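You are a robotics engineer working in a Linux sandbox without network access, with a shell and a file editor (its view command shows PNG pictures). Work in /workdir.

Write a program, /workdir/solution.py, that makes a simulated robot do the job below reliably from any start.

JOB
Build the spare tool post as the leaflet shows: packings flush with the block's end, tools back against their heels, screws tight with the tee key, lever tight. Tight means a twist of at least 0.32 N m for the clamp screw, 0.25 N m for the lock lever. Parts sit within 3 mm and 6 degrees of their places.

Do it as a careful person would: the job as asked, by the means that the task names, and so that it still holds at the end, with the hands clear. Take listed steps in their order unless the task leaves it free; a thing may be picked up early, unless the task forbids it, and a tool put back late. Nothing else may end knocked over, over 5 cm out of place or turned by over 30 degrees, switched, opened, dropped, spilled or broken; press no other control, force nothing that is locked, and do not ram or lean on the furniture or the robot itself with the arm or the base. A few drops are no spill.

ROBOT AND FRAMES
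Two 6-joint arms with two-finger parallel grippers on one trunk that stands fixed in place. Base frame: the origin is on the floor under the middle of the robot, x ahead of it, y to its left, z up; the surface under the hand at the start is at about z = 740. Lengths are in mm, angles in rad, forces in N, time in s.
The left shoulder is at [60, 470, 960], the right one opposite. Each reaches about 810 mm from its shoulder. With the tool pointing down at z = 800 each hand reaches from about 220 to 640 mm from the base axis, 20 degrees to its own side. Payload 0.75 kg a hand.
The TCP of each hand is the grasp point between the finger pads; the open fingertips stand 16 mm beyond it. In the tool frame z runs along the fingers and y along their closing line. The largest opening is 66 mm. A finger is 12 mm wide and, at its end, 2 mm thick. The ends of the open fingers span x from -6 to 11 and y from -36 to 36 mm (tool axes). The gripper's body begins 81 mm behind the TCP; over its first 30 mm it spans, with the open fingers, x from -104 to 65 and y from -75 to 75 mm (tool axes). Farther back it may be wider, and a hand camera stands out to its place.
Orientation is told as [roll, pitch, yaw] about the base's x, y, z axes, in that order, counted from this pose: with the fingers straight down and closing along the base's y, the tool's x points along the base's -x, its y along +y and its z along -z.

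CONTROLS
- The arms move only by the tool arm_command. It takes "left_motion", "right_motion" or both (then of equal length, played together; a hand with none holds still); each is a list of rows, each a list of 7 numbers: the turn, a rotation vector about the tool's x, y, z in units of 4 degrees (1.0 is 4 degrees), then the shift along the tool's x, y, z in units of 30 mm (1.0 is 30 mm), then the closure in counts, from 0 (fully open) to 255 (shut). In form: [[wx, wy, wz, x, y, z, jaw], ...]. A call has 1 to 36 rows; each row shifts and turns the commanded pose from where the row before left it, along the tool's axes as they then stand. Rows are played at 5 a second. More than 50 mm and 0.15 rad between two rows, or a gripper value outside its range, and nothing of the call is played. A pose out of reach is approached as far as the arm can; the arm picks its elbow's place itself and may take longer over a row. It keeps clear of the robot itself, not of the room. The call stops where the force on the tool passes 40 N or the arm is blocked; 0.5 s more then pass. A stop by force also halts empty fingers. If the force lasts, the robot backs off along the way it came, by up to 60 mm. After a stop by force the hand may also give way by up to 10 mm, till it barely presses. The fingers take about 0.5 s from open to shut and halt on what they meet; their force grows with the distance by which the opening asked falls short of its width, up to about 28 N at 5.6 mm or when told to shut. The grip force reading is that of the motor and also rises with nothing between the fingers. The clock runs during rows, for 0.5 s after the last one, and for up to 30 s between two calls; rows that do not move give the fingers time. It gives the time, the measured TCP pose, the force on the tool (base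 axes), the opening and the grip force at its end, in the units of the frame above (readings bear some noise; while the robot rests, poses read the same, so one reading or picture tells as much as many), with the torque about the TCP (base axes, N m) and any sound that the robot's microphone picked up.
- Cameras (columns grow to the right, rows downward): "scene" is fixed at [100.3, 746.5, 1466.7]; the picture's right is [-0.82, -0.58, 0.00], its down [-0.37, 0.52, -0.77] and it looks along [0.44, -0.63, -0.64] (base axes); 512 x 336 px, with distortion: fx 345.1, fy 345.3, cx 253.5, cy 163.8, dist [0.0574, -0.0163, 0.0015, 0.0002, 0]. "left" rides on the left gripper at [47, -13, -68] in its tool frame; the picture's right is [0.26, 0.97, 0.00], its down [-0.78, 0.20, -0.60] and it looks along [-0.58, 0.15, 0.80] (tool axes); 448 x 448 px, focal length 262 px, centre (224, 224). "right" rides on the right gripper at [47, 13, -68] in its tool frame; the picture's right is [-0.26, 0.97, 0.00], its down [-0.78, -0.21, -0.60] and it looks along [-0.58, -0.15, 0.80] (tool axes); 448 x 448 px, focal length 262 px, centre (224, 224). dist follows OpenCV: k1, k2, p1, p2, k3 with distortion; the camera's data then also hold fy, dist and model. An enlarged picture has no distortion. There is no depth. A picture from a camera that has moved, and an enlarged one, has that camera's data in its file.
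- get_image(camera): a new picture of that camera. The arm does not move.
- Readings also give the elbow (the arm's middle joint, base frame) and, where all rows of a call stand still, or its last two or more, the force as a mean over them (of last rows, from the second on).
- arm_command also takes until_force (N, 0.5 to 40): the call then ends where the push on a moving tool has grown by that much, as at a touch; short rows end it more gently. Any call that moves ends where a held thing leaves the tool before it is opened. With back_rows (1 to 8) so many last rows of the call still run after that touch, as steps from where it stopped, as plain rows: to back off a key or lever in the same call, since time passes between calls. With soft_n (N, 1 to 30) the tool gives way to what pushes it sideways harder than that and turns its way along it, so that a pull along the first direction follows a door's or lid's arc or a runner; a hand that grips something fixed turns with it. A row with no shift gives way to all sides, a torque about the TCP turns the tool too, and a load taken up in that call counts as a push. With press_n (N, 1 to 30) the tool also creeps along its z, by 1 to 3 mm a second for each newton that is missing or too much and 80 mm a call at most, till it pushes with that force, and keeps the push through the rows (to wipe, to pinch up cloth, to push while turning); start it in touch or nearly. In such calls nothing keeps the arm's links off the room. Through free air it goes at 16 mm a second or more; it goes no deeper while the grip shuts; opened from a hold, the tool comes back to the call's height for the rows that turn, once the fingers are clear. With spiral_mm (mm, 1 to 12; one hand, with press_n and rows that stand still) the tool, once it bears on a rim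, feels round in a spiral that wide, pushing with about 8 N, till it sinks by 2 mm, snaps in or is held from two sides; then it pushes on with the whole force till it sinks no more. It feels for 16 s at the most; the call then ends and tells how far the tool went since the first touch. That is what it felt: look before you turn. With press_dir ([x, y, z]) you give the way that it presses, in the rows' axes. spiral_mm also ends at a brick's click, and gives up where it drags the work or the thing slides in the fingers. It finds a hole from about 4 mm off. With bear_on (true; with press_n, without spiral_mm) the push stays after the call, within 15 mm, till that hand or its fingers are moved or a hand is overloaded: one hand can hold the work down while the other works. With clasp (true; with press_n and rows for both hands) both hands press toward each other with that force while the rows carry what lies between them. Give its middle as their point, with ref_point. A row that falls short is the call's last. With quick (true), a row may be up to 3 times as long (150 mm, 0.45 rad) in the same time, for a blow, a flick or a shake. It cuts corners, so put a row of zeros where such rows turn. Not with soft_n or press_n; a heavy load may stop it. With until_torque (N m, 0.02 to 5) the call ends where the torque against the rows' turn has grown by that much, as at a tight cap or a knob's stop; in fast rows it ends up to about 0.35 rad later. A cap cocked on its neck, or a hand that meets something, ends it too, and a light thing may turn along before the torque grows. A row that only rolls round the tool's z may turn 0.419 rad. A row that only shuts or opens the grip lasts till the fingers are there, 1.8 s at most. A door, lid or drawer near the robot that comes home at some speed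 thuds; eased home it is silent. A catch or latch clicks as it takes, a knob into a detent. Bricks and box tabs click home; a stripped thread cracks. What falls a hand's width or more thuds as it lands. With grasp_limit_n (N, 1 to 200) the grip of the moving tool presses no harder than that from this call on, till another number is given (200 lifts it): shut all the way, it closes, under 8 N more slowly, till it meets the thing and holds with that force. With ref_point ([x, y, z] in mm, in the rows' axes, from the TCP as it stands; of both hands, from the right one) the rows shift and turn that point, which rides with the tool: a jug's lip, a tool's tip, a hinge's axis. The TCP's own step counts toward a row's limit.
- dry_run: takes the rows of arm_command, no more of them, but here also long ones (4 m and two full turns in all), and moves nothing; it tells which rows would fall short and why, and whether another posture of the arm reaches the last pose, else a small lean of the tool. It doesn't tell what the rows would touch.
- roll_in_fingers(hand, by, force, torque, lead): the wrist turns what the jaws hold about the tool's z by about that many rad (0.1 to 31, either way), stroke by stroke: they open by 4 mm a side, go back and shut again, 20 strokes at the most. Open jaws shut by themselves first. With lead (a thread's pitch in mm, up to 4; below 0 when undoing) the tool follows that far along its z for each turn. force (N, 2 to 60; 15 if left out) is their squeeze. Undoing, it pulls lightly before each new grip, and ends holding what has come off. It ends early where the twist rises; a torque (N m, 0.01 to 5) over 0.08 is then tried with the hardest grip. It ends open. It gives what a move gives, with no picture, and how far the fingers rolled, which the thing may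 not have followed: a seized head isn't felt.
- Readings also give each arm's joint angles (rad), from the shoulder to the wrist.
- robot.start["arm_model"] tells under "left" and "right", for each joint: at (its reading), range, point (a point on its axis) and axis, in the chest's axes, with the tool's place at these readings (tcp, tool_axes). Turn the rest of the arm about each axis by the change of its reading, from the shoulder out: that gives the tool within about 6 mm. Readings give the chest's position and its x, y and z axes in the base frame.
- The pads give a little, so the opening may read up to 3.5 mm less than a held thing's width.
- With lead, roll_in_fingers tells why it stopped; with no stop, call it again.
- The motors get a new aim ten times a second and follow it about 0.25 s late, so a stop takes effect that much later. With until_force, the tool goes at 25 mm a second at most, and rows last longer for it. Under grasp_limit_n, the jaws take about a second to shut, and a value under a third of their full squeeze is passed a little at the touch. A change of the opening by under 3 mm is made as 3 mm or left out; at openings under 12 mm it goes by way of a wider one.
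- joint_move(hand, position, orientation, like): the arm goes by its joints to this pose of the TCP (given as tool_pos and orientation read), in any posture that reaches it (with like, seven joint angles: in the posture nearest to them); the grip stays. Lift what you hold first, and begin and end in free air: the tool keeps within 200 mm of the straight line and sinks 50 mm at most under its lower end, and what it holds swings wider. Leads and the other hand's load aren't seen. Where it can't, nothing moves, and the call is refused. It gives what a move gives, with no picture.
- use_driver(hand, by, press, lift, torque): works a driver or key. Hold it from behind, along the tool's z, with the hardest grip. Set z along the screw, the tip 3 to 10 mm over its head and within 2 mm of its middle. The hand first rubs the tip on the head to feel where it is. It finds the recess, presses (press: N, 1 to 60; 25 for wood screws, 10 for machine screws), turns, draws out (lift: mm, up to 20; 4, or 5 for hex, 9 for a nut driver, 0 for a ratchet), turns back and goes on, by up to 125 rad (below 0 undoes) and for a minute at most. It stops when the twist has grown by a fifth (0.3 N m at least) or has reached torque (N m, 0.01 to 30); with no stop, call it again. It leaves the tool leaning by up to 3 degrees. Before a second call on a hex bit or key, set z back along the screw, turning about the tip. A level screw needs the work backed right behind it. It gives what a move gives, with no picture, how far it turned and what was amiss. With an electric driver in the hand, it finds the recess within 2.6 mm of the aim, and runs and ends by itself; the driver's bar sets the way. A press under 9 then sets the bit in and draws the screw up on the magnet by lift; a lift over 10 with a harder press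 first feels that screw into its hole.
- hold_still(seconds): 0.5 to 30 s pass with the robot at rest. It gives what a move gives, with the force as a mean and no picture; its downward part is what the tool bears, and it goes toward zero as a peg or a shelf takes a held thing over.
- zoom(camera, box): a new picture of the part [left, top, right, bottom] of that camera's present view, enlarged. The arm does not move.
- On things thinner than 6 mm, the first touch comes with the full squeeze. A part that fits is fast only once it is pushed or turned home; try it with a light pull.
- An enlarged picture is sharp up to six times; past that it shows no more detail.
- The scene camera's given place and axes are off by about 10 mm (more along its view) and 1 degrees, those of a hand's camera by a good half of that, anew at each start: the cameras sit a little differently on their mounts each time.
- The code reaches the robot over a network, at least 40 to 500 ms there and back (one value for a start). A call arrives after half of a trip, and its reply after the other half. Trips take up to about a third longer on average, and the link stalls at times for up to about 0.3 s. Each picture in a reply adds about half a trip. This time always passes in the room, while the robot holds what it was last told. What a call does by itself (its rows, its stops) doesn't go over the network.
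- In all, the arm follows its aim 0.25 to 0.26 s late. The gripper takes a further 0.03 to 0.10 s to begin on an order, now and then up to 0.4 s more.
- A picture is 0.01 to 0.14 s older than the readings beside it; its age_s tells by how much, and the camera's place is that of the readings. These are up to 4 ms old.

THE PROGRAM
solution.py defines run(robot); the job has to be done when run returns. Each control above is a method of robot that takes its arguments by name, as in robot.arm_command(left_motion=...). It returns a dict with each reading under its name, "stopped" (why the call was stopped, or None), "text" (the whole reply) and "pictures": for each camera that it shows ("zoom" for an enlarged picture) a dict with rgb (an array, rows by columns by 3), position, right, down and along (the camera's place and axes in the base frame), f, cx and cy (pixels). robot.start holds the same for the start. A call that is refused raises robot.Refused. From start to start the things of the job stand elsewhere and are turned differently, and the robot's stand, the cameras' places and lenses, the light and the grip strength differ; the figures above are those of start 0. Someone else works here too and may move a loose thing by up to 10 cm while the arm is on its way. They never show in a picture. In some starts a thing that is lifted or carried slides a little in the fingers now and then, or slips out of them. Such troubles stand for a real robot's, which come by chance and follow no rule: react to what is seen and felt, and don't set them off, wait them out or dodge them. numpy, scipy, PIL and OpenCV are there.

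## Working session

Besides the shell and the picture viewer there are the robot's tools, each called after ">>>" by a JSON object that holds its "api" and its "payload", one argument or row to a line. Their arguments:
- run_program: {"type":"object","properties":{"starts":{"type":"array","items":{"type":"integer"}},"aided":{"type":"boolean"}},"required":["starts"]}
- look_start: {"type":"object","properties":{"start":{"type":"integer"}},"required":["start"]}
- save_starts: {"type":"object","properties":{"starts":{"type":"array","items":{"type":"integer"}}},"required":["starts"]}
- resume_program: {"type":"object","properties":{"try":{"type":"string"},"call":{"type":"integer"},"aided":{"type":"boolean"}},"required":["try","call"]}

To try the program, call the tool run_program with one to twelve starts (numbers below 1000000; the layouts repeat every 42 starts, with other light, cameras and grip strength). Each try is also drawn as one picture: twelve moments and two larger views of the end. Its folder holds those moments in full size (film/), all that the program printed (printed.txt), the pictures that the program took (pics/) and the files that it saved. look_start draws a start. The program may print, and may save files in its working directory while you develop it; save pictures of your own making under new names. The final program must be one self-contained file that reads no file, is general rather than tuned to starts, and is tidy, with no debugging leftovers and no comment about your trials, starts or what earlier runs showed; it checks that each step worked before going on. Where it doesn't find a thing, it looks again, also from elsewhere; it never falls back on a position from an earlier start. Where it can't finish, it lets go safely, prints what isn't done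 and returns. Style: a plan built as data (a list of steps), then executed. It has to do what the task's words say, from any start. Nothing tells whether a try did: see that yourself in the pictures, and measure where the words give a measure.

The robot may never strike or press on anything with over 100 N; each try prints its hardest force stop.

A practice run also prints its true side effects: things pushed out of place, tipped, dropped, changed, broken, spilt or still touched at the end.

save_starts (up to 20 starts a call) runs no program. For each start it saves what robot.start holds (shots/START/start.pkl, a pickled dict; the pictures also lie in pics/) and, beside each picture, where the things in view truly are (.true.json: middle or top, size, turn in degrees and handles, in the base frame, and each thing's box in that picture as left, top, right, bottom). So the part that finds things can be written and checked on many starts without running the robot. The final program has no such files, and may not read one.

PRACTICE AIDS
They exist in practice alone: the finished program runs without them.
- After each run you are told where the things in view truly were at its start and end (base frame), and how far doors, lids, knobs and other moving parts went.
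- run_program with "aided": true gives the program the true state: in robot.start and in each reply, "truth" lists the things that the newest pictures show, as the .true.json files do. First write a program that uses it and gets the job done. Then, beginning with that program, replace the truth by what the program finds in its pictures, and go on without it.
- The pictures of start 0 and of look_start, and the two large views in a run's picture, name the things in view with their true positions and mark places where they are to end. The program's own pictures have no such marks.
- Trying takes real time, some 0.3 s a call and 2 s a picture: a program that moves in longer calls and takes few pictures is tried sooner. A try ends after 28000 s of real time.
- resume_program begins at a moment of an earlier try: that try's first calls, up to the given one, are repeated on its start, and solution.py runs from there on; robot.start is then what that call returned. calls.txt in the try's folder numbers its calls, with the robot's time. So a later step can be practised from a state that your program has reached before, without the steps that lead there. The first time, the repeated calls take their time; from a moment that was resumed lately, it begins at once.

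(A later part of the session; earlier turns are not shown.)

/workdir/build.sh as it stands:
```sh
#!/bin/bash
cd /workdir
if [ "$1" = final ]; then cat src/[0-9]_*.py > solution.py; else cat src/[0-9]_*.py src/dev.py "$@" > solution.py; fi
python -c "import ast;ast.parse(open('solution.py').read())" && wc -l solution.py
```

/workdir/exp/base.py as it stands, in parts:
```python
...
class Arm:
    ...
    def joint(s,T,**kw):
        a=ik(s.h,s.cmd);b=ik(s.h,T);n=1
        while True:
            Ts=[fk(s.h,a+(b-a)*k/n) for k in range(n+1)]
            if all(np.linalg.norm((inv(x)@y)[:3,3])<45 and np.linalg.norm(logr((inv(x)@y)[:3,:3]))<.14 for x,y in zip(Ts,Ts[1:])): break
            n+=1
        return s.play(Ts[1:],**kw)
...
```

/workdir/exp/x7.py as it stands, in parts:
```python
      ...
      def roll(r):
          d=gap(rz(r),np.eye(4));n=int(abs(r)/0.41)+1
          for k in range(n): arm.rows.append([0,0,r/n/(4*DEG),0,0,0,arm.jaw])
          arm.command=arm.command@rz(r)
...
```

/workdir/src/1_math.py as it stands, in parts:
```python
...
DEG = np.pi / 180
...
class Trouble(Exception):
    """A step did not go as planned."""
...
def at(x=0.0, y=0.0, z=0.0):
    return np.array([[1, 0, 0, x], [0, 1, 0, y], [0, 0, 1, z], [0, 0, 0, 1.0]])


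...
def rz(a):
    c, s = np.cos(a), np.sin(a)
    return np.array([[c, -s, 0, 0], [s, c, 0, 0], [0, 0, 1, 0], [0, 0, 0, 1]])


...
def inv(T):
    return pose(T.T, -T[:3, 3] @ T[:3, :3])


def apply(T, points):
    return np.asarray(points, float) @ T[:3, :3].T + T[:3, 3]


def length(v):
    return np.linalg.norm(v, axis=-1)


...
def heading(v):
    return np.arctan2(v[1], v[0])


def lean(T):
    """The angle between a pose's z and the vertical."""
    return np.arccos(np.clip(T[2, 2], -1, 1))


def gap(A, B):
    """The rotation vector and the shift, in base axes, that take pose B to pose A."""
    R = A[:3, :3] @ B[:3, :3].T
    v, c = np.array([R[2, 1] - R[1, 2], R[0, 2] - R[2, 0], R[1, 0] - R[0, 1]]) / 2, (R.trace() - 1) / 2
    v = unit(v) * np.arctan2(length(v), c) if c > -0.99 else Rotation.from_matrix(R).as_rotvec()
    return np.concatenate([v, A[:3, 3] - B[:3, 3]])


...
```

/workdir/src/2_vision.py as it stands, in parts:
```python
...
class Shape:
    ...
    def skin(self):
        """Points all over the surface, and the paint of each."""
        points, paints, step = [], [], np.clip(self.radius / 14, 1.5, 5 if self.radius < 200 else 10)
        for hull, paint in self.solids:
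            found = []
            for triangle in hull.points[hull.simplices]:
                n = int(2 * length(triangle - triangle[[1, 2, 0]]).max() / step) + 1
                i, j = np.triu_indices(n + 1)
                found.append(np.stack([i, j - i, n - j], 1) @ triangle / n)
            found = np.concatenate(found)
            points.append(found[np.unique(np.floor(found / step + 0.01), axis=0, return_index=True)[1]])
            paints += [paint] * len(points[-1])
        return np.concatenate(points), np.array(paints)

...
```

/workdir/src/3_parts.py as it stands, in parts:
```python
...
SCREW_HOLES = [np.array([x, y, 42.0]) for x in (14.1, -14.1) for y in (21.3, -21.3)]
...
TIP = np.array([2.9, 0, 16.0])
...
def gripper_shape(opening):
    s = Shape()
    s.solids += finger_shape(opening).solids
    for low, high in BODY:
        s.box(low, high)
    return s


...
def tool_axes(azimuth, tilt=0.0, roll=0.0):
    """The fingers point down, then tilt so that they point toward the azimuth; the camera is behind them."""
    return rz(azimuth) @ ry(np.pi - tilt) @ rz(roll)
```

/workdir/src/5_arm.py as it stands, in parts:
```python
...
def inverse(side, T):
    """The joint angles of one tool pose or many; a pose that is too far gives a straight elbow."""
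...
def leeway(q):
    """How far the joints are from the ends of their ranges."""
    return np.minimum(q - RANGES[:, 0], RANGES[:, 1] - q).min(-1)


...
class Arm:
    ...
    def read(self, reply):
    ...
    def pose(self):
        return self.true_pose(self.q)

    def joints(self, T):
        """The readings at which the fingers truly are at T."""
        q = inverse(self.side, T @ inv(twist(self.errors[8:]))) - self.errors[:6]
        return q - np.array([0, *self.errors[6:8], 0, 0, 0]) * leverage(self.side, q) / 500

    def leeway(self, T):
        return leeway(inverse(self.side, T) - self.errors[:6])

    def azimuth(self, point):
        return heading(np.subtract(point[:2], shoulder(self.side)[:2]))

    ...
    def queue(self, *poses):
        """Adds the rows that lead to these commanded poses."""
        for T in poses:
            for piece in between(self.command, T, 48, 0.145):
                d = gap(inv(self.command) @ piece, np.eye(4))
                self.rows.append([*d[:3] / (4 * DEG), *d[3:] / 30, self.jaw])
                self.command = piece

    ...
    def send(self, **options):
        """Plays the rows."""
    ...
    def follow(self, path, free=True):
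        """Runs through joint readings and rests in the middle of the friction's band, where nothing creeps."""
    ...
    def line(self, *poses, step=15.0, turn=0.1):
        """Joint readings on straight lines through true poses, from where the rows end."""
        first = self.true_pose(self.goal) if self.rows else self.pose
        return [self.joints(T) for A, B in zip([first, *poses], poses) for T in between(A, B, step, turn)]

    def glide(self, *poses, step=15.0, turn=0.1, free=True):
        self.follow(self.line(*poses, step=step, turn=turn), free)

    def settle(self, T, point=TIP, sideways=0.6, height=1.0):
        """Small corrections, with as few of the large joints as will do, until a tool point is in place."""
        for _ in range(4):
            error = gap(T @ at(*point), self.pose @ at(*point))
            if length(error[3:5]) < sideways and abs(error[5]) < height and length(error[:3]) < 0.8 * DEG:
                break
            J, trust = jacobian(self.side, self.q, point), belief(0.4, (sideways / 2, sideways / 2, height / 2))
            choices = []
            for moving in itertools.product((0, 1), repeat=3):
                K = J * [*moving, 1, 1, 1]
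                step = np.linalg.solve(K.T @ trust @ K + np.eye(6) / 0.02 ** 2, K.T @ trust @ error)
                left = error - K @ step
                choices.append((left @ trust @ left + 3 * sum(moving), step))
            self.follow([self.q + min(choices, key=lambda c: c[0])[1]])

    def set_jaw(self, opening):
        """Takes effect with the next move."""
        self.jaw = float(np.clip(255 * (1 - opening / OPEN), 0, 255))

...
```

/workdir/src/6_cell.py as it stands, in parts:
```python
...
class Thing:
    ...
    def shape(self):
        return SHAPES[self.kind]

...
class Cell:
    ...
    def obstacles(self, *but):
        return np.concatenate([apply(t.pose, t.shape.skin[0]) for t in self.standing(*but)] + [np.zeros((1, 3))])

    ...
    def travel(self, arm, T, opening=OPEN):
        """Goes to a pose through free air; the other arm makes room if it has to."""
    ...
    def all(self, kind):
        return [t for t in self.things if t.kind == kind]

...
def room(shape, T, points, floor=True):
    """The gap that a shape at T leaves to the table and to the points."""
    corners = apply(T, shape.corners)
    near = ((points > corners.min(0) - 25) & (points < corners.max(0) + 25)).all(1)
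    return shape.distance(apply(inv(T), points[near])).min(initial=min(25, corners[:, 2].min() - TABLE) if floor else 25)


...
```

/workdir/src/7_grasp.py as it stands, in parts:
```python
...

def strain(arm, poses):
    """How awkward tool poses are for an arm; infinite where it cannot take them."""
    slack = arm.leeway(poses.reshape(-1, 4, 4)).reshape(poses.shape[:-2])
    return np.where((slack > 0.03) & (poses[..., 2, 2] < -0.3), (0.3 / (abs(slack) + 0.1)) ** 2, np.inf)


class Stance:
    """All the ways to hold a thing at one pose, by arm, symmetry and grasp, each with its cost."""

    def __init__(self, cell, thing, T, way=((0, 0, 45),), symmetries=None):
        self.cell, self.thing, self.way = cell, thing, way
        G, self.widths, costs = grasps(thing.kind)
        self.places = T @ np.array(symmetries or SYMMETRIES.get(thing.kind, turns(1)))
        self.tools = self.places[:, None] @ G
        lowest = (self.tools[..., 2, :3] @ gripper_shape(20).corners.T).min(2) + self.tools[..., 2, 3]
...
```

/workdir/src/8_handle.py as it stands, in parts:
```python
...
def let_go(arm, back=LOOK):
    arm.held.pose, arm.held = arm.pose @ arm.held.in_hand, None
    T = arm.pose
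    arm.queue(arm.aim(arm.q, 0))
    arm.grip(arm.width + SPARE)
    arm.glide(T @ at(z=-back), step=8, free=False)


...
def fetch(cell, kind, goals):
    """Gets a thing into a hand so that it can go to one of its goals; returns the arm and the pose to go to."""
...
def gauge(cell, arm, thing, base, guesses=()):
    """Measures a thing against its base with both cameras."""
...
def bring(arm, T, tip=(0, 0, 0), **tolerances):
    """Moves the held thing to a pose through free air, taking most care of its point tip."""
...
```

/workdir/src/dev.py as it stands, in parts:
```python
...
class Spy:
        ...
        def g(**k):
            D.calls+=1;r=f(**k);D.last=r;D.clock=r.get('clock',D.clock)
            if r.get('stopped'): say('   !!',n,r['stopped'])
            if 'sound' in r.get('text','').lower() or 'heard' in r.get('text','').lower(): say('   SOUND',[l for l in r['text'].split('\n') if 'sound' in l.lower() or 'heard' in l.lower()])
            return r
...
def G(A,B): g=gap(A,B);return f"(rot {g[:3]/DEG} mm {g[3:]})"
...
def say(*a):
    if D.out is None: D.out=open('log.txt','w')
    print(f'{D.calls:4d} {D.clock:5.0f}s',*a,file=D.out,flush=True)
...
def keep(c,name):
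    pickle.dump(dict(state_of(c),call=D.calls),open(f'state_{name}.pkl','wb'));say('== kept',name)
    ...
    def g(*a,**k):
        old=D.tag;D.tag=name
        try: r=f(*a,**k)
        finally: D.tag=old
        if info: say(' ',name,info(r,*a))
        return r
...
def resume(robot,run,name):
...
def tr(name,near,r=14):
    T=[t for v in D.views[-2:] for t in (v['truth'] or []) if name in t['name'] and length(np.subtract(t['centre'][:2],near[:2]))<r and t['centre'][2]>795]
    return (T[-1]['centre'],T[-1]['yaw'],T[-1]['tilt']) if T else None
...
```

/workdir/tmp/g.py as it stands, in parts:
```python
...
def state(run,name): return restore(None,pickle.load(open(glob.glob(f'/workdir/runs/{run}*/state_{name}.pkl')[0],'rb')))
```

```bash
cd /workdir && python - <<'E'
s=open('src/2_vision.py').read()
s=s.replace("""        points, paints, step = [], [], np.clip(self.radius / 14, 1.5, 5 if self.radius < 200 else 10)
        for hull, paint in self.solids:
            found = []
""","""        points, paints = [], []
        for hull, paint in self.solids:
            found, step = [], np.clip(np.cbrt(hull.volume) / 10, 1.5, 5 if self.radius < 200 else 10)
""")
open('src/2_vision.py','w').write(s)
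s=open('src/5_arm.py').read()
s=s.replace('''    def settle(self, T, point=TIP, sideways=0.6, height=1.0):
        """Small corrections, with as few of the large joints as will do, until a tool point is in place."""
        for _ in range(4):''','''    def roll(self, angle):
        """Adds rows that turn only the last joint."""
        n = int(abs(angle) / 0.3) + 1
        self.rows += [[0, 0, angle / n / (4 * DEG), 0, 0, 0, self.jaw] for _ in range(n + 1)]
        self.rows[-1][2], self.command = 0, self.command @ rz(angle)

    def settle(self, T, point=TIP, sideways=0.6, height=1.0, tries=5, free=True):
        """Small corrections, with as few of the large joints as will do, until a tool point is in place."""
        for _ in range(tries):''')
s=s.replace("self.follow([self.q + min(choices, key=lambda c: c[0])[1]])","self.follow([self.q + min(choices, key=lambda c: c[0])[1]], free)")
open('src/5_arm.py','w').write(s)
s=open('src/7_grasp.py').read()
a=s.index("def strain(");b=s.index("class Stance")
s=s[:a]+'''def strain(arm, poses):
    """How awkward tool poses are for an arm, which is least exact when stretched; infinite where it cannot take them."""
    q = inverse(arm.side, poses.reshape(-1, 4, 4)).reshape(*poses.shape[:-2], 6) - arm.errors[:6]
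    cost = (0.3 / (abs(leeway(q)) + 0.1)) ** 2 + (1.3 / (q[..., 2] + 0.01)) ** 4
    return np.where((leeway(q) > 0.03) & (poses[..., 2, 2] < -0.3), cost, np.inf)


'''+s[b:]
open('src/7_grasp.py','w').write(s)
E
cat > src/9_turn.py <<'E'


# ---------------------------------------------------------------- screws

PITCH, LEAD_IN, SCREW_TRAVEL = 1.25, 6.6, 15.3
AJAR = 20


def insert_screw(cell, hole):
    """Stands a screw in the plain mouth of its hole."""
    block = cell.all('block')[0]
    arm, T = fetch(cell, 'screw', lambda t: [Stance(cell, t, block.pose @ at(*hole - LEAD_IN * Z), [16 * Z])])
    screw, turn = arm.held, pose(inv(block.pose) @ T)

    def over(height):
        return block.pose @ at(*hole + height * Z) @ turn

    cell.travel(arm, over(16) @ inv(screw.in_hand))
    for _ in range(6):
        gauge(cell, arm, screw, block)
        off = gap(over(3), screw.pose)
        say('   over', off[:3] / DEG, off[3:])
        bring(arm, over(3))
        if length(off[3:5]) > 2.5 or length(off[:3]) > 3 * DEG:
            continue
        for height in (-2, -LEAD_IN - 1):
            arm.glide(over(height) @ inv(screw.in_hand), step=2, free=False)
            arm.settle(over(height) @ inv(screw.in_hand), screw.in_hand[:3, 3], 0.8, 1.6, tries=2, free=False)
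        gauge(cell, arm, screw, block)
        say('   in', G(screw.pose, over(0)))
        if apply(inv(over(0)), screw.pose[:3, 3])[2] < 1.8 - LEAD_IN:
            let_go(arm, 20)
            screw.mounted, screw.pose = True, over(-LEAD_IN)
            return screw
        bring(arm, over(5))
    raise Trouble('the screw does not go into its hole')


def stroke_room(cell, screw, T, rolls):
    points = cell.obstacles(screw)
    points = points[length(points - T[:3, 3]) < 190]
    return np.array([room(gripper_shape(AJAR), T @ rz(roll), points, floor=False) for roll in rolls])


def plan_strokes(cell, screw, head):
    """The arm, the tool pose at the start of the best stroke of the wrist round a head, and that stroke's angle."""
    rolls, options = np.arange(-160, 161, 10) * DEG, []
    for arm in cell.arms:
        for swing in np.arange(-60, 61, 20) * DEG:
            poses = [at(*head) @ tool_axes(arm.azimuth(head) + swing, tilt * DEG) @ at(z=-12.5) for tilt in range(5, 46, 5)]
            for T in [T for T in poses if arm.leeway(T) > 0.05 and arm.joints(T)[2] > 0.85][:4]:
                rolled = T @ np.array([rz(roll) for roll in rolls])
                fine = (arm.leeway(rolled) > 0.05) & (abs(rolled[:, 2, 1]) < 0.58) & (stroke_room(cell, screw, T, rolls) > 2.8)
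                turned = np.unwrap(heading(rolled[:, :3, 1].T))
                for first, span in itertools.product(range(len(rolls)), range(2, 15)):
                    if first + span < len(rolls) and fine[first:first + span + 1].all():
                        gain = (turned[first] - turned[first + span]) / (span + 12) * (1 - 0.5 * (np.pi - lean(T)))
                        options.append((gain, arm, rolled[first], rolls[span] - rolls[0]))
    if not options:
        raise Trouble('no hand can turn the screw')
    return max(options, key=lambda option: option[0])[1:]


def run_down(cell, screw, hole):
    """Turns a screw with the fingers until it sinks no further."""
    block, arm, idle = cell.all('block')[0], None, 0

    def left_to_go():
        return apply(inv(block.pose), screw.pose[:3, 3])[2] - hole[2] + SCREW_TRAVEL

    for batch in range(20):
        before = left_to_go()
        wanted = np.clip(before + 0.4, 0.7, 2.0 if batch else 0.5)
        head = apply(block.pose, hole + (27 - SCREW_TRAVEL + max(before - wanted / 2, 0.5)) * Z)
        if arm:
            T = pose(T, head - 12.5 * T[:3, 2])
        if arm is None or stroke_room(cell, screw, T, np.linspace(0, span, 12)).min() < 2:
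            if arm:
                arm.glide(arm.pose @ at(z=-40))
            arm, T, span = plan_strokes(cell, screw, head)
            say('   strokes', arm.side, round(180 - lean(T) / DEG), round(span / DEG), arm.joints(T))
            cell.travel(arm, T @ rz(span / 2) @ at(z=-40), AJAR)
            arm.glide(T @ rz(span / 2) @ at(z=-8), step=8)
        middle = T @ rz(span / 2)
        arm.settle(middle, 12.5 * Z, 0.7, 1.0)
        count = int(np.ceil(wanted / PITCH * 2 * np.pi / (0.9 * span)))
        for k in range(count):
            arm.roll(-span if k else -span / 2)
            arm.set_jaw(10)
            arm.queue(arm.command)
            arm.roll(span)
            arm.set_jaw(AJAR)
            arm.queue(arm.command)
        arm.roll(-span / 2)
        arm.send()
        say('   after', G(arm.pose, middle))
        gauge(cell, arm, screw, block, [screw.pose @ at(z=-wanted)])
        say('   ran', count, round(before, 2), round(left_to_go(), 2), tr('screw', screw.middle), tr('block', block.middle))
        idle = idle + 1 if before - left_to_go() < 0.3 * wanted else 0
        if idle and left_to_go() < 1.0:
            return arm.glide(arm.pose @ at(z=-40))
        if idle > 3:
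            break
    raise Trouble('the screw does not run down')
E
cat > exp/x9.py <<'E'
def experiment(robot):
    c=resume(robot,'029_start0','tools')
    for k,h in enumerate(SCREW_HOLES):
        s=insert_screw(c,h);keep(c,f'in{k}')
        run_down(c,s,h);keep(c,f'down{k}')
E
cat > tmp/t.py <<'E'
exec(open('/workdir/tmp/g.py').read())
import time
c=state('029','tools');S=c.slide.pose.copy();c.things=[t for t in c.things if t.mounted];P0=[t.pose for t in c.things]
for a in c.arms: a.errors*=0
for x,y in ((560,30),(560,130),(560,-70),(510,30),(410,30),(410,130)):
    c.things=c.things[:len(P0)]
    for t,p in zip(c.things,P0): t.pose=at(x-S[0,3],y-S[1,3])@p
    B=c.all('block')[0].pose;line=[];t0=time.time()
    for h in SCREW_HOLES:
        th=Thing('screw',B@at(*h)@at(z=-15.3),True);c.things.append(th)
        for z in (7,0.5):
          try: arm,T,span=plan_strokes(c,th,apply(th.pose,(27+z)*Z));line.append(f"{arm.side[0]} t{180-lean(T)/DEG:.0f} {span/DEG:.0f}")
          except Trouble: line.append('none')
    print(x,y,line,round(time.time()-t0))
E
python tmp/t.py; ./build.sh exp/x9.py
```

```text
560 30 ['l t35 140', 'l t30 60', 'r t40 110', 'r t40 40', 'l t25 140', 'l t25 140', 'r t35 140', 'r t35 60'] 12
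560 130 ['l t25 140', 'l t25 140', 'l t25 40', 'l t25 30', 'l t20 140', 'l t20 140', 'l t25 140', 'l t25 140'] 16
560 -70 ['r t30 30', 'r t30 30', 'r t30 140', 'r t30 140', 'r t30 140', 'r t25 70', 'r t20 140', 'r t20 140'] 14
510 30 ['l t25 140', 'l t25 140', 'r t35 140', 'r t30 70', 'l t20 140', 'l t20 140', 'r t25 140', 'r t25 140'] 23
410 30 ['l t20 140', 'l t20 130', 'r t20 140', 'r t20 140', 'l t20 140', 'l t20 140', 'r t20 140', 'r t20 140'] 33
410 130 ['l t20 140', 'l t20 140', 'r t35 140', 'r t35 70', 'l t20 140', 'l t20 140', 'r t30 140', 'r t30 140'] 19
1740 solution.py
```

```bash
cd /workdir && ls && wc -l src/*.py && cat exp/x9.py && cat src/9_turn.py
```

```text
L
build.sh
exp
pics
runs
shots
solution.py
src
start0
tmp
  124 src/1_math.py
  281 src/2_vision.py
  146 src/3_parts.py
  120 src/4_find.py
  218 src/5_arm.py
  250 src/6_cell.py
  127 src/7_grasp.py
  275 src/8_handle.py
  104 src/9_turn.py
   90 src/dev.py
 1735 total
def experiment(robot):
    c=resume(robot,'029_start0','tools')
    for k,h in enumerate(SCREW_HOLES):
        s=insert_screw(c,h);keep(c,f'in{k}')
        run_down(c,s,h);keep(c,f'down{k}')


# ---------------------------------------------------------------- screws

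PITCH, LEAD_IN, SCREW_TRAVEL = 1.25, 6.6, 15.3
AJAR = 20


def insert_screw(cell, hole):
    """Stands a screw in the plain mouth of its hole."""
    block = cell.all('block')[0]
    arm, T = fetch(cell, 'screw', lambda t: [Stance(cell, t, block.pose @ at(*hole - LEAD_IN * Z), [16 * Z])])
    screw, turn = arm.held, pose(inv(block.pose) @ T)

    def over(height):
        return block.pose @ at(*hole + height * Z) @ turn

    cell.travel(arm, over(16) @ inv(screw.in_hand))
    for _ in range(6):
        gauge(cell, arm, screw, block)
        off = gap(over(3), screw.pose)
        say('   over', off[:3] / DEG, off[3:])
        bring(arm, over(3))
        if length(off[3:5]) > 2.5 or length(off[:3]) > 3 * DEG:
            continue
        for height in (-2, -LEAD_IN - 1):
            arm.glide(over(height) @ inv(screw.in_hand), step=2, free=False)
            arm.settle(over(height) @ inv(screw.in_hand), screw.in_hand[:3, 3], 0.8, 1.6, tries=2, free=False)
        gauge(cell, arm, screw, block)
        say('   in', G(screw.pose, over(0)))
        if apply(inv(over(0)), screw.pose[:3, 3])[2] < 1.8 - LEAD_IN:
            let_go(arm, 20)
            screw.mounted, screw.pose = True, over(-LEAD_IN)
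            return screw
        bring(arm, over(5))
    raise Trouble('the screw does not go into its hole')


def stroke_room(cell, screw, T, rolls):
    points = cell.obstacles(screw)
    points = points[length(points - T[:3, 3]) < 190]
    return np.array([room(gripper_shape(AJAR), T @ rz(roll), points, floor=False) for roll in rolls])


def plan_strokes(cell, screw, head):
    """The arm, the tool pose at the start of the best stroke of the wrist round a head, and that stroke's angle."""
    rolls, options = np.arange(-160, 161, 10) * DEG, []
    for arm in cell.arms:
        for swing in np.arange(-60, 61, 20) * DEG:
            poses = [at(*head) @ tool_axes(arm.azimuth(head) + swing, tilt * DEG) @ at(z=-12.5) for tilt in range(5, 46, 5)]
            for T in [T for T in poses if arm.leeway(T) > 0.05 and arm.joints(T)[2] > 0.85][:4]:
                rolled = T @ np.array([rz(roll) for roll in rolls])
                fine = (arm.leeway(rolled) > 0.05) & (abs(rolled[:, 2, 1]) < 0.58) & (stroke_room(cell, screw, T, rolls) > 2.8)
                turned = np.unwrap(heading(rolled[:, :3, 1].T))
                for first, span in itertools.product(range(len(rolls)), range(2, 15)):
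                    if first + span < len(rolls) and fine[first:first + span + 1].all():
                        gain = (turned[first] - turned[first + span]) / (span + 12) * (1 - 0.5 * (np.pi - lean(T)))
                        options.append((gain, arm, rolled[first], rolls[span] - rolls[0]))
    if not options:
        raise Trouble('no hand can turn the screw')
    return max(options, key=lambda option: option[0])[1:]


def run_down(cell, screw, hole):
    """Turns a screw with the fingers until it sinks no further."""
    block, arm, idle = cell.all('block')[0], None, 0

    def left_to_go():
        return apply(inv(block.pose), screw.pose[:3, 3])[2] - hole[2] + SCREW_TRAVEL

    for batch in range(20):
        before = left_to_go()
        wanted = np.clip(before + 0.4, 0.7, 2.0 if batch else 0.5)
        head = apply(block.pose, hole + (27 - SCREW_TRAVEL + max(before - wanted / 2, 0.5)) * Z)
        if arm:
            T = pose(T, head - 12.5 * T[:3, 2])
        if arm is None or stroke_room(cell, screw, T, np.linspace(0, span, 12)).min() < 2:
            if arm:
                arm.glide(arm.pose @ at(z=-40))
            arm, T, span = plan_strokes(cell, screw, head)
            say('   strokes', arm.side, round(180 - lean(T) / DEG), round(span / DEG), arm.joints(T))
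            cell.travel(arm, T @ rz(span / 2) @ at(z=-40), AJAR)
            arm.glide(T @ rz(span / 2) @ at(z=-8), step=8)
        middle = T @ rz(span / 2)
        arm.settle(middle, 12.5 * Z, 0.7, 1.0)
        count = int(np.ceil(wanted / PITCH * 2 * np.pi / (0.9 * span)))
        for k in range(count):
            arm.roll(-span if k else -span / 2)
            arm.set_jaw(10)
            arm.queue(arm.command)
            arm.roll(span)
            arm.set_jaw(AJAR)
            arm.queue(arm.command)
        arm.roll(-span / 2)
        arm.send()
        say('   after', G(arm.pose, middle))
        gauge(cell, arm, screw, block, [screw.pose @ at(z=-wanted)])
        say('   ran', count, round(before, 2), round(left_to_go(), 2), tr('screw', screw.middle), tr('block', block.middle))
        idle = idle + 1 if before - left_to_go() < 0.3 * wanted else 0
        if idle and left_to_go() < 1.0:
            return arm.glide(arm.pose @ at(z=-40))
        if idle > 3:
            break
    raise Trouble('the screw does not run down')
```

```bash
cd /workdir && cat src/1_math.py src/5_arm.py
```

```text
"""Builds the spare tool post as its leaflet shows.

The hand cameras find every thing by fitting a model of its edges to the pictures.  The bolted
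slide serves as the gauge that the arms are calibrated on.  Poses are 4 x 4 matrices in the base
frame, lengths are in mm and angles in rad.
"""
import functools
import itertools
from dataclasses import dataclass, field

import cv2
import numpy as np
from scipy.optimize import least_squares
from scipy.spatial import ConvexHull, KDTree
from scipy.spatial.transform import Rotation

DEG = np.pi / 180
TABLE = 740.0
X, Y, Z = np.eye(3)


class Trouble(Exception):
    """A step did not go as planned."""


# ---------------------------------------------------------------- rigid motions

def at(x=0.0, y=0.0, z=0.0):
    return np.array([[1, 0, 0, x], [0, 1, 0, y], [0, 0, 1, z], [0, 0, 0, 1.0]])


def rx(a):
    c, s = np.cos(a), np.sin(a)
    return np.array([[1, 0, 0, 0], [0, c, -s, 0], [0, s, c, 0], [0, 0, 0, 1]])


def ry(a):
    c, s = np.cos(a), np.sin(a)
    return np.array([[c, 0, s, 0], [0, 1, 0, 0], [-s, 0, c, 0], [0, 0, 0, 1]])


def rz(a):
    c, s = np.cos(a), np.sin(a)
    return np.array([[c, -s, 0, 0], [s, c, 0, 0], [0, 0, 1, 0], [0, 0, 0, 1]])


def pose(axes, place=(0, 0, 0)):
    T = at(*place)
    T[:3, :3] = axes[:3, :3]
    return T


def twist(step):
    """The pose given by a rotation vector followed by a shift."""
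    return pose(cv2.Rodrigues(np.array(step[:3], float))[0], step[3:])


def inv(T):
    return pose(T.T, -T[:3, 3] @ T[:3, :3])


def apply(T, points):
    return np.asarray(points, float) @ T[:3, :3].T + T[:3, 3]


def length(v):
    return np.linalg.norm(v, axis=-1)


def unit(v):
    return v / (length(v)[..., None] + 1e-12)


def wrap(a, period=2 * np.pi):
    return (a + period / 2) % period - period / 2


def heading(v):
    return np.arctan2(v[1], v[0])


def lean(T):
    """The angle between a pose's z and the vertical."""
    return np.arccos(np.clip(T[2, 2], -1, 1))


def gap(A, B):
    """The rotation vector and the shift, in base axes, that take pose B to pose A."""
    R = A[:3, :3] @ B[:3, :3].T
    v, c = np.array([R[2, 1] - R[1, 2], R[0, 2] - R[2, 0], R[1, 0] - R[0, 1]]) / 2, (R.trace() - 1) / 2
    v = unit(v) * np.arctan2(length(v), c) if c > -0.99 else Rotation.from_matrix(R).as_rotvec()
    return np.concatenate([v, A[:3, 3] - B[:3, 3]])


def nudge(T, step):
    """Turns a pose about its own origin and shifts it, both in base axes."""
    return pose(twist(step) @ T, T[:3, 3] + step[3:])


def about(point, T):
    """The turn T, made about a point."""
    return at(*point) @ T @ at(*-np.asarray(point, float))


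def along(z, place=(0, 0, 0)):
    """A pose whose z points along the given direction."""
    z = unit(np.asarray(z, float))
    x = unit(np.cross(Y if abs(z[1]) < 0.9 else X, z))
    return pose(np.stack([x, np.cross(z, x), z], 1), place)


def between(A, B, step=15.0, turn=0.1):
    """Poses on the straight way from A (left out) to B."""
    d = gap(B, A)
    n = int(max(length(d[3:]) / step, length(d[:3]) / turn)) + 1
    return [nudge(A, d * k / n) for k in range(1, n + 1)]


def belief(degrees, mm, axes=np.eye(4)):
    """The information matrix of a pose known to within these spreads along the given axes."""
    spread = np.concatenate([DEG * np.ones(3) * degrees, np.ones(3) * mm])
    R = np.kron(np.eye(2), axes[:3, :3])
    return R @ np.diag(spread ** -2.0) @ R.T


# ---------------------------------------------------------------- the arms

SIDES = {'left': -1, 'right': 1}
RANGES = np.array([[-3.0, 3.0], [-1.7, 1.15], [0.64, 2.9], [-2.9, 2.9], [0.2, 2.1], [-2.95, 2.95]])
READING_OFFSETS = np.array([0, -1.4, 0.9, 0, -0.2, 0]) / 1000
DROOP = np.array([0, 54, 16, 40, 40, 0]) / 1e6
YIELD = np.array([0, 6, 2, 16, 16, 16]) / 1e6
FRICTION = np.array([2, 10.5, 6.5, 3, 4, 2.5]) / 1000


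def shoulder(side):
    return np.array([60, -470 * SIDES[side], 960.0])


def links(side, q):
    s = SIDES[side]
    steps = [at(*shoulder(side)) @ rz(s * q[0]), ry(q[1]), at(60, 0, 300) @ ry(q[2]),
             at(z=300) @ rz(s * q[3]), ry(q[4]), rz(s * q[5]) @ at(z=200)]
    return np.array(list(itertools.accumulate(steps, np.matmul)))


def forward(side, q):
    return links(side, q)[-1]


def jacobian(side, q, point=(0, 0, 0)):
    """How the tool turns, and a point of the tool frame moves, with each joint."""
    L = links(side, q)
    axes = np.where(np.array([1, 0, 0, 1, 0, 1])[:, None], SIDES[side] * L[:, :3, 2], L[:, :3, 1])
    return np.concatenate([axes.T, np.cross(axes, apply(L[-1], point) - L[:, :3, 3]).T])


def inverse(side, T):
    """The joint angles of one tool pose or many; a pose that is too far gives a straight elbow."""
    s, wrist = SIDES[side], (T[..., :3, 3] - 200 * T[..., :3, 2] - shoulder(side)).T
    upper, crook = np.hypot(60, 300), np.arctan2(60, 300)
    bend = np.arccos(np.clip(((wrist ** 2).sum(0) - upper ** 2 - 300 ** 2) / (600 * upper), -1, 1))
    lift = np.arctan2(np.hypot(*wrist[:2]), wrist[2]) - np.arctan2(300 * np.sin(bend), upper + 300 * np.cos(bend))
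    forearm = Rotation.from_euler('ZY', np.transpose([heading(wrist), lift + bend]))
    x, y, z = (forearm.inv().as_matrix() @ T[..., :3, :3]).T
    return np.transpose([s * heading(wrist), lift - crook, bend + crook, s * heading(z),
                         np.arccos(np.clip(z[2], -1, 1)), s * np.arctan2(y[2], -x[2])])


def leeway(q):
    """How far the joints are from the ends of their ranges."""
    return np.minimum(q - RANGES[:, 0], RANGES[:, 1] - q).min(-1)


def leverage(side, q):
    """The lever of the hand's weight about each joint."""
    return jacobian(side, q, (0, 0, -100))[5]


def camera_pose(picture):
    axes = np.stack([picture['right'], picture['down'], picture['along']], 1)
    return pose(Rotation.from_matrix(axes).as_matrix(), picture['position'])


class Arm:
    """One arm.  It leads each joint's command by that joint's droop and friction."""

    def __init__(self, robot, side):
        self.robot, self.side = robot, side
        self.errors = np.zeros(14)
        self.lead, self.band = np.zeros(6), np.zeros(6)
        self.jaw, self.held, self.width = 0.0, None, 0.0
        self.command, self.rows, self.goal, self.directions = None, [], None, None
        self.read(robot.start)
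        self.lens = inv(forward(side, self.q)) @ camera_pose(robot.start['pictures'][side])

    def read(self, reply):
        side, self.reply = self.side, reply
        told = pose(Rotation.from_euler('xyz', reply[side + '_orientation']).as_matrix() @ ry(np.pi)[:3, :3],
                    reply[side + '_tool_pos'])
        q = np.delete(reply[side + '_joint angles'], 2) + READING_OFFSETS
        J, trust = jacobian(side, q), belief(0.06, 0.12)
        self.q = q + np.linalg.solve(J.T @ trust @ J + np.eye(6) / 0.0007 ** 2, J.T @ trust @ gap(told, forward(side, q)))
        self.opening = reply[side + '_opening']

    def true_pose(self, q, errors=None):
        """Where the fingers truly are at these readings: joint offsets, sag, and the fingers' seat."""
        e = self.errors if errors is None else errors
        sag = np.array([0, e[6], e[7], 0, 0, 0]) * leverage(self.side, q) / 500
        return forward(self.side, q + e[:6] + sag) @ twist(e[8:])

    @property
    def pose(self):
        return self.true_pose(self.q)

    def joints(self, T):
        """The readings at which the fingers truly are at T."""
        q = inverse(self.side, T @ inv(twist(self.errors[8:]))) - self.errors[:6]
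        return q - np.array([0, *self.errors[6:8], 0, 0, 0]) * leverage(self.side, q) / 500

    def leeway(self, T):
        return leeway(inverse(self.side, T) - self.errors[:6])

    def azimuth(self, point):
        return heading(np.subtract(point[:2], shoulder(self.side)[:2]))

    def balls(self, q):
        """Balls that cover the forearm and the hand: their centres and radii."""
        L = links(self.side, q)
        forearm = np.c_[np.linspace(L[2, :3, 3], L[3, :3, 3], 6), np.full(6, 50)]
        return np.concatenate([forearm, np.c_[apply(L[-1], HAND_BALLS[:, :3]), HAND_BALLS[:, 3]]])

    def aim(self, q, directions):
        """The commanded pose that holds the joints at q while they turn in these directions."""
        droop = DROOP * leverage(self.side, q)
        if self.held:
            centre = apply(self.held.in_hand, self.held.shape.middle)
            droop += YIELD * WEIGHTS.get(self.held.kind, 0.5) * jacobian(self.side, q, centre)[5]
        return forward(self.side, q + droop + self.lead + directions * (FRICTION + 0.42 * abs(droop) + self.band))

    def queue(self, *poses):
        """Adds the rows that lead to these commanded poses."""
        for T in poses:
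            for piece in between(self.command, T, 48, 0.145):
                d = gap(inv(self.command) @ piece, np.eye(4))
                self.rows.append([*d[:3] / (4 * DEG), *d[3:] / 30, self.jaw])
                self.command = piece

    def trace(self, path):
        """Adds the rows that run through these joint readings."""
        path = np.array([self.goal if self.rows else self.q, *path])
        directions = np.clip(np.diff(path, axis=0) / 0.0004, -1, 1)
        self.queue(*[self.aim(q, d) for q, d in zip(path, [directions[0], *directions])])
        self.goal, self.directions = path[-1], directions[-1]

    def send(self, **options):
        """Plays the rows."""
        rows, self.rows = self.rows, []
        for k in range(0, len(rows), 36):
            self.read(self.robot.arm_command(**{self.side + '_motion': rows[k:k + 36]}, **options))
            if self.reply['stopped']:
                self.command = self.aim(self.q, 0)
                raise Trouble(f'the {self.side} arm was stopped: {self.reply["stopped"]}')

    def follow(self, path, free=True):
        """Runs through joint readings and rests in the middle of the friction's band, where nothing creeps."""
        self.trace(path)
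        self.queue(self.command, self.command, self.aim(self.goal, 0))
        self.send()
        if free:
            short = np.clip(self.goal - self.q, -0.012, 0.012)
            self.lead += 0.25 * short * abs(self.directions)
            self.band = np.clip(self.band + 0.06 * short * self.directions, -0.003, 0.004)

    def line(self, *poses, step=15.0, turn=0.1):
        """Joint readings on straight lines through true poses, from where the rows end."""
        first = self.true_pose(self.goal) if self.rows else self.pose
        return [self.joints(T) for A, B in zip([first, *poses], poses) for T in between(A, B, step, turn)]

    def glide(self, *poses, step=15.0, turn=0.1, free=True):
        self.follow(self.line(*poses, step=step, turn=turn), free)

    def roll(self, angle):
        """Adds rows that turn only the last joint."""
        n = int(abs(angle) / 0.3) + 1
        self.rows += [[0, 0, angle / n / (4 * DEG), 0, 0, 0, self.jaw] for _ in range(n + 1)]
        self.rows[-1][2], self.command = 0, self.command @ rz(angle)

    def settle(self, T, point=TIP, sideways=0.6, height=1.0, tries=5, free=True):
        """Small corrections, with as few of the large joints as will do, until a tool point is in place."""
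        for _ in range(tries):
            error = gap(T @ at(*point), self.pose @ at(*point))
            if length(error[3:5]) < sideways and abs(error[5]) < height and length(error[:3]) < 0.8 * DEG:
                break
            J, trust = jacobian(self.side, self.q, point), belief(0.4, (sideways / 2, sideways / 2, height / 2))
            choices = []
            for moving in itertools.product((0, 1), repeat=3):
                K = J * [*moving, 1, 1, 1]
                step = np.linalg.solve(K.T @ trust @ K + np.eye(6) / 0.02 ** 2, K.T @ trust @ error)
                left = error - K @ step
                choices.append((left @ trust @ left + 3 * sum(moving), step))
            self.follow([self.q + min(choices, key=lambda c: c[0])[1]], free)

    def set_jaw(self, opening):
        """Takes effect with the next move."""
        self.jaw = float(np.clip(255 * (1 - opening / OPEN), 0, 255))

    def grip(self, opening, **options):
        self.set_jaw(opening)
        self.queue(self.command, self.command)
        self.send(**options)

    def wake(self, T):
        """Sets the commanded pose anew, by a move of the joints through free air."""
        q = self.joints(T)
        self.command = forward(self.side, q)
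        angles = Rotation.from_matrix((self.command @ ry(np.pi))[:3, :3]).as_euler('xyz')
        self.read(self.robot.joint_move(hand=self.side, position=self.command[:3, 3], orientation=angles,
                                        like=np.insert(q, 2, 0)))

    def looking(self, point, distance, azimuth, tilt, roll=0.0, pixel=(0, -0.3)):
        """The tool pose that shows a point in the part of the picture that the fingers leave free."""
        camera = tool_axes(azimuth, tilt, roll) @ self.lens
        return pose(camera, point - distance * unit(camera[:3, :3] @ [*pixel, 1])) @ inv(self.lens)

    def view(self, points=None, margin=1.25):
        """A new picture, enlarged round the points if there are any."""
        box = None
        if points is not None:
            P = apply(inv(self.pose @ self.lens), points)
            u = np.clip(224 + 262.3 * P[:, :2] / np.maximum(P[:, 2:], 10), 0, 448)
            size = int(np.clip(margin * np.ptp(u, axis=0).max() + 8, 76, 448))
            corner = np.clip((u.min(0) + u.max(0) - size) / 2, 0, 448 - size).astype(int).tolist()
            box = corner + [c + size for c in corner] if size < 400 else None
        if box:
            picture = self.robot.zoom(camera=self.side, box=box)['pictures']['zoom']
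        else:
            picture = self.robot.get_image(camera=self.side)['pictures'][self.side]
        view = View(picture, self.pose @ self.lens, [(finger_shape(round(self.opening)), self.pose)])
        view.arm, view.q = self, self.q.copy()
        return view
```

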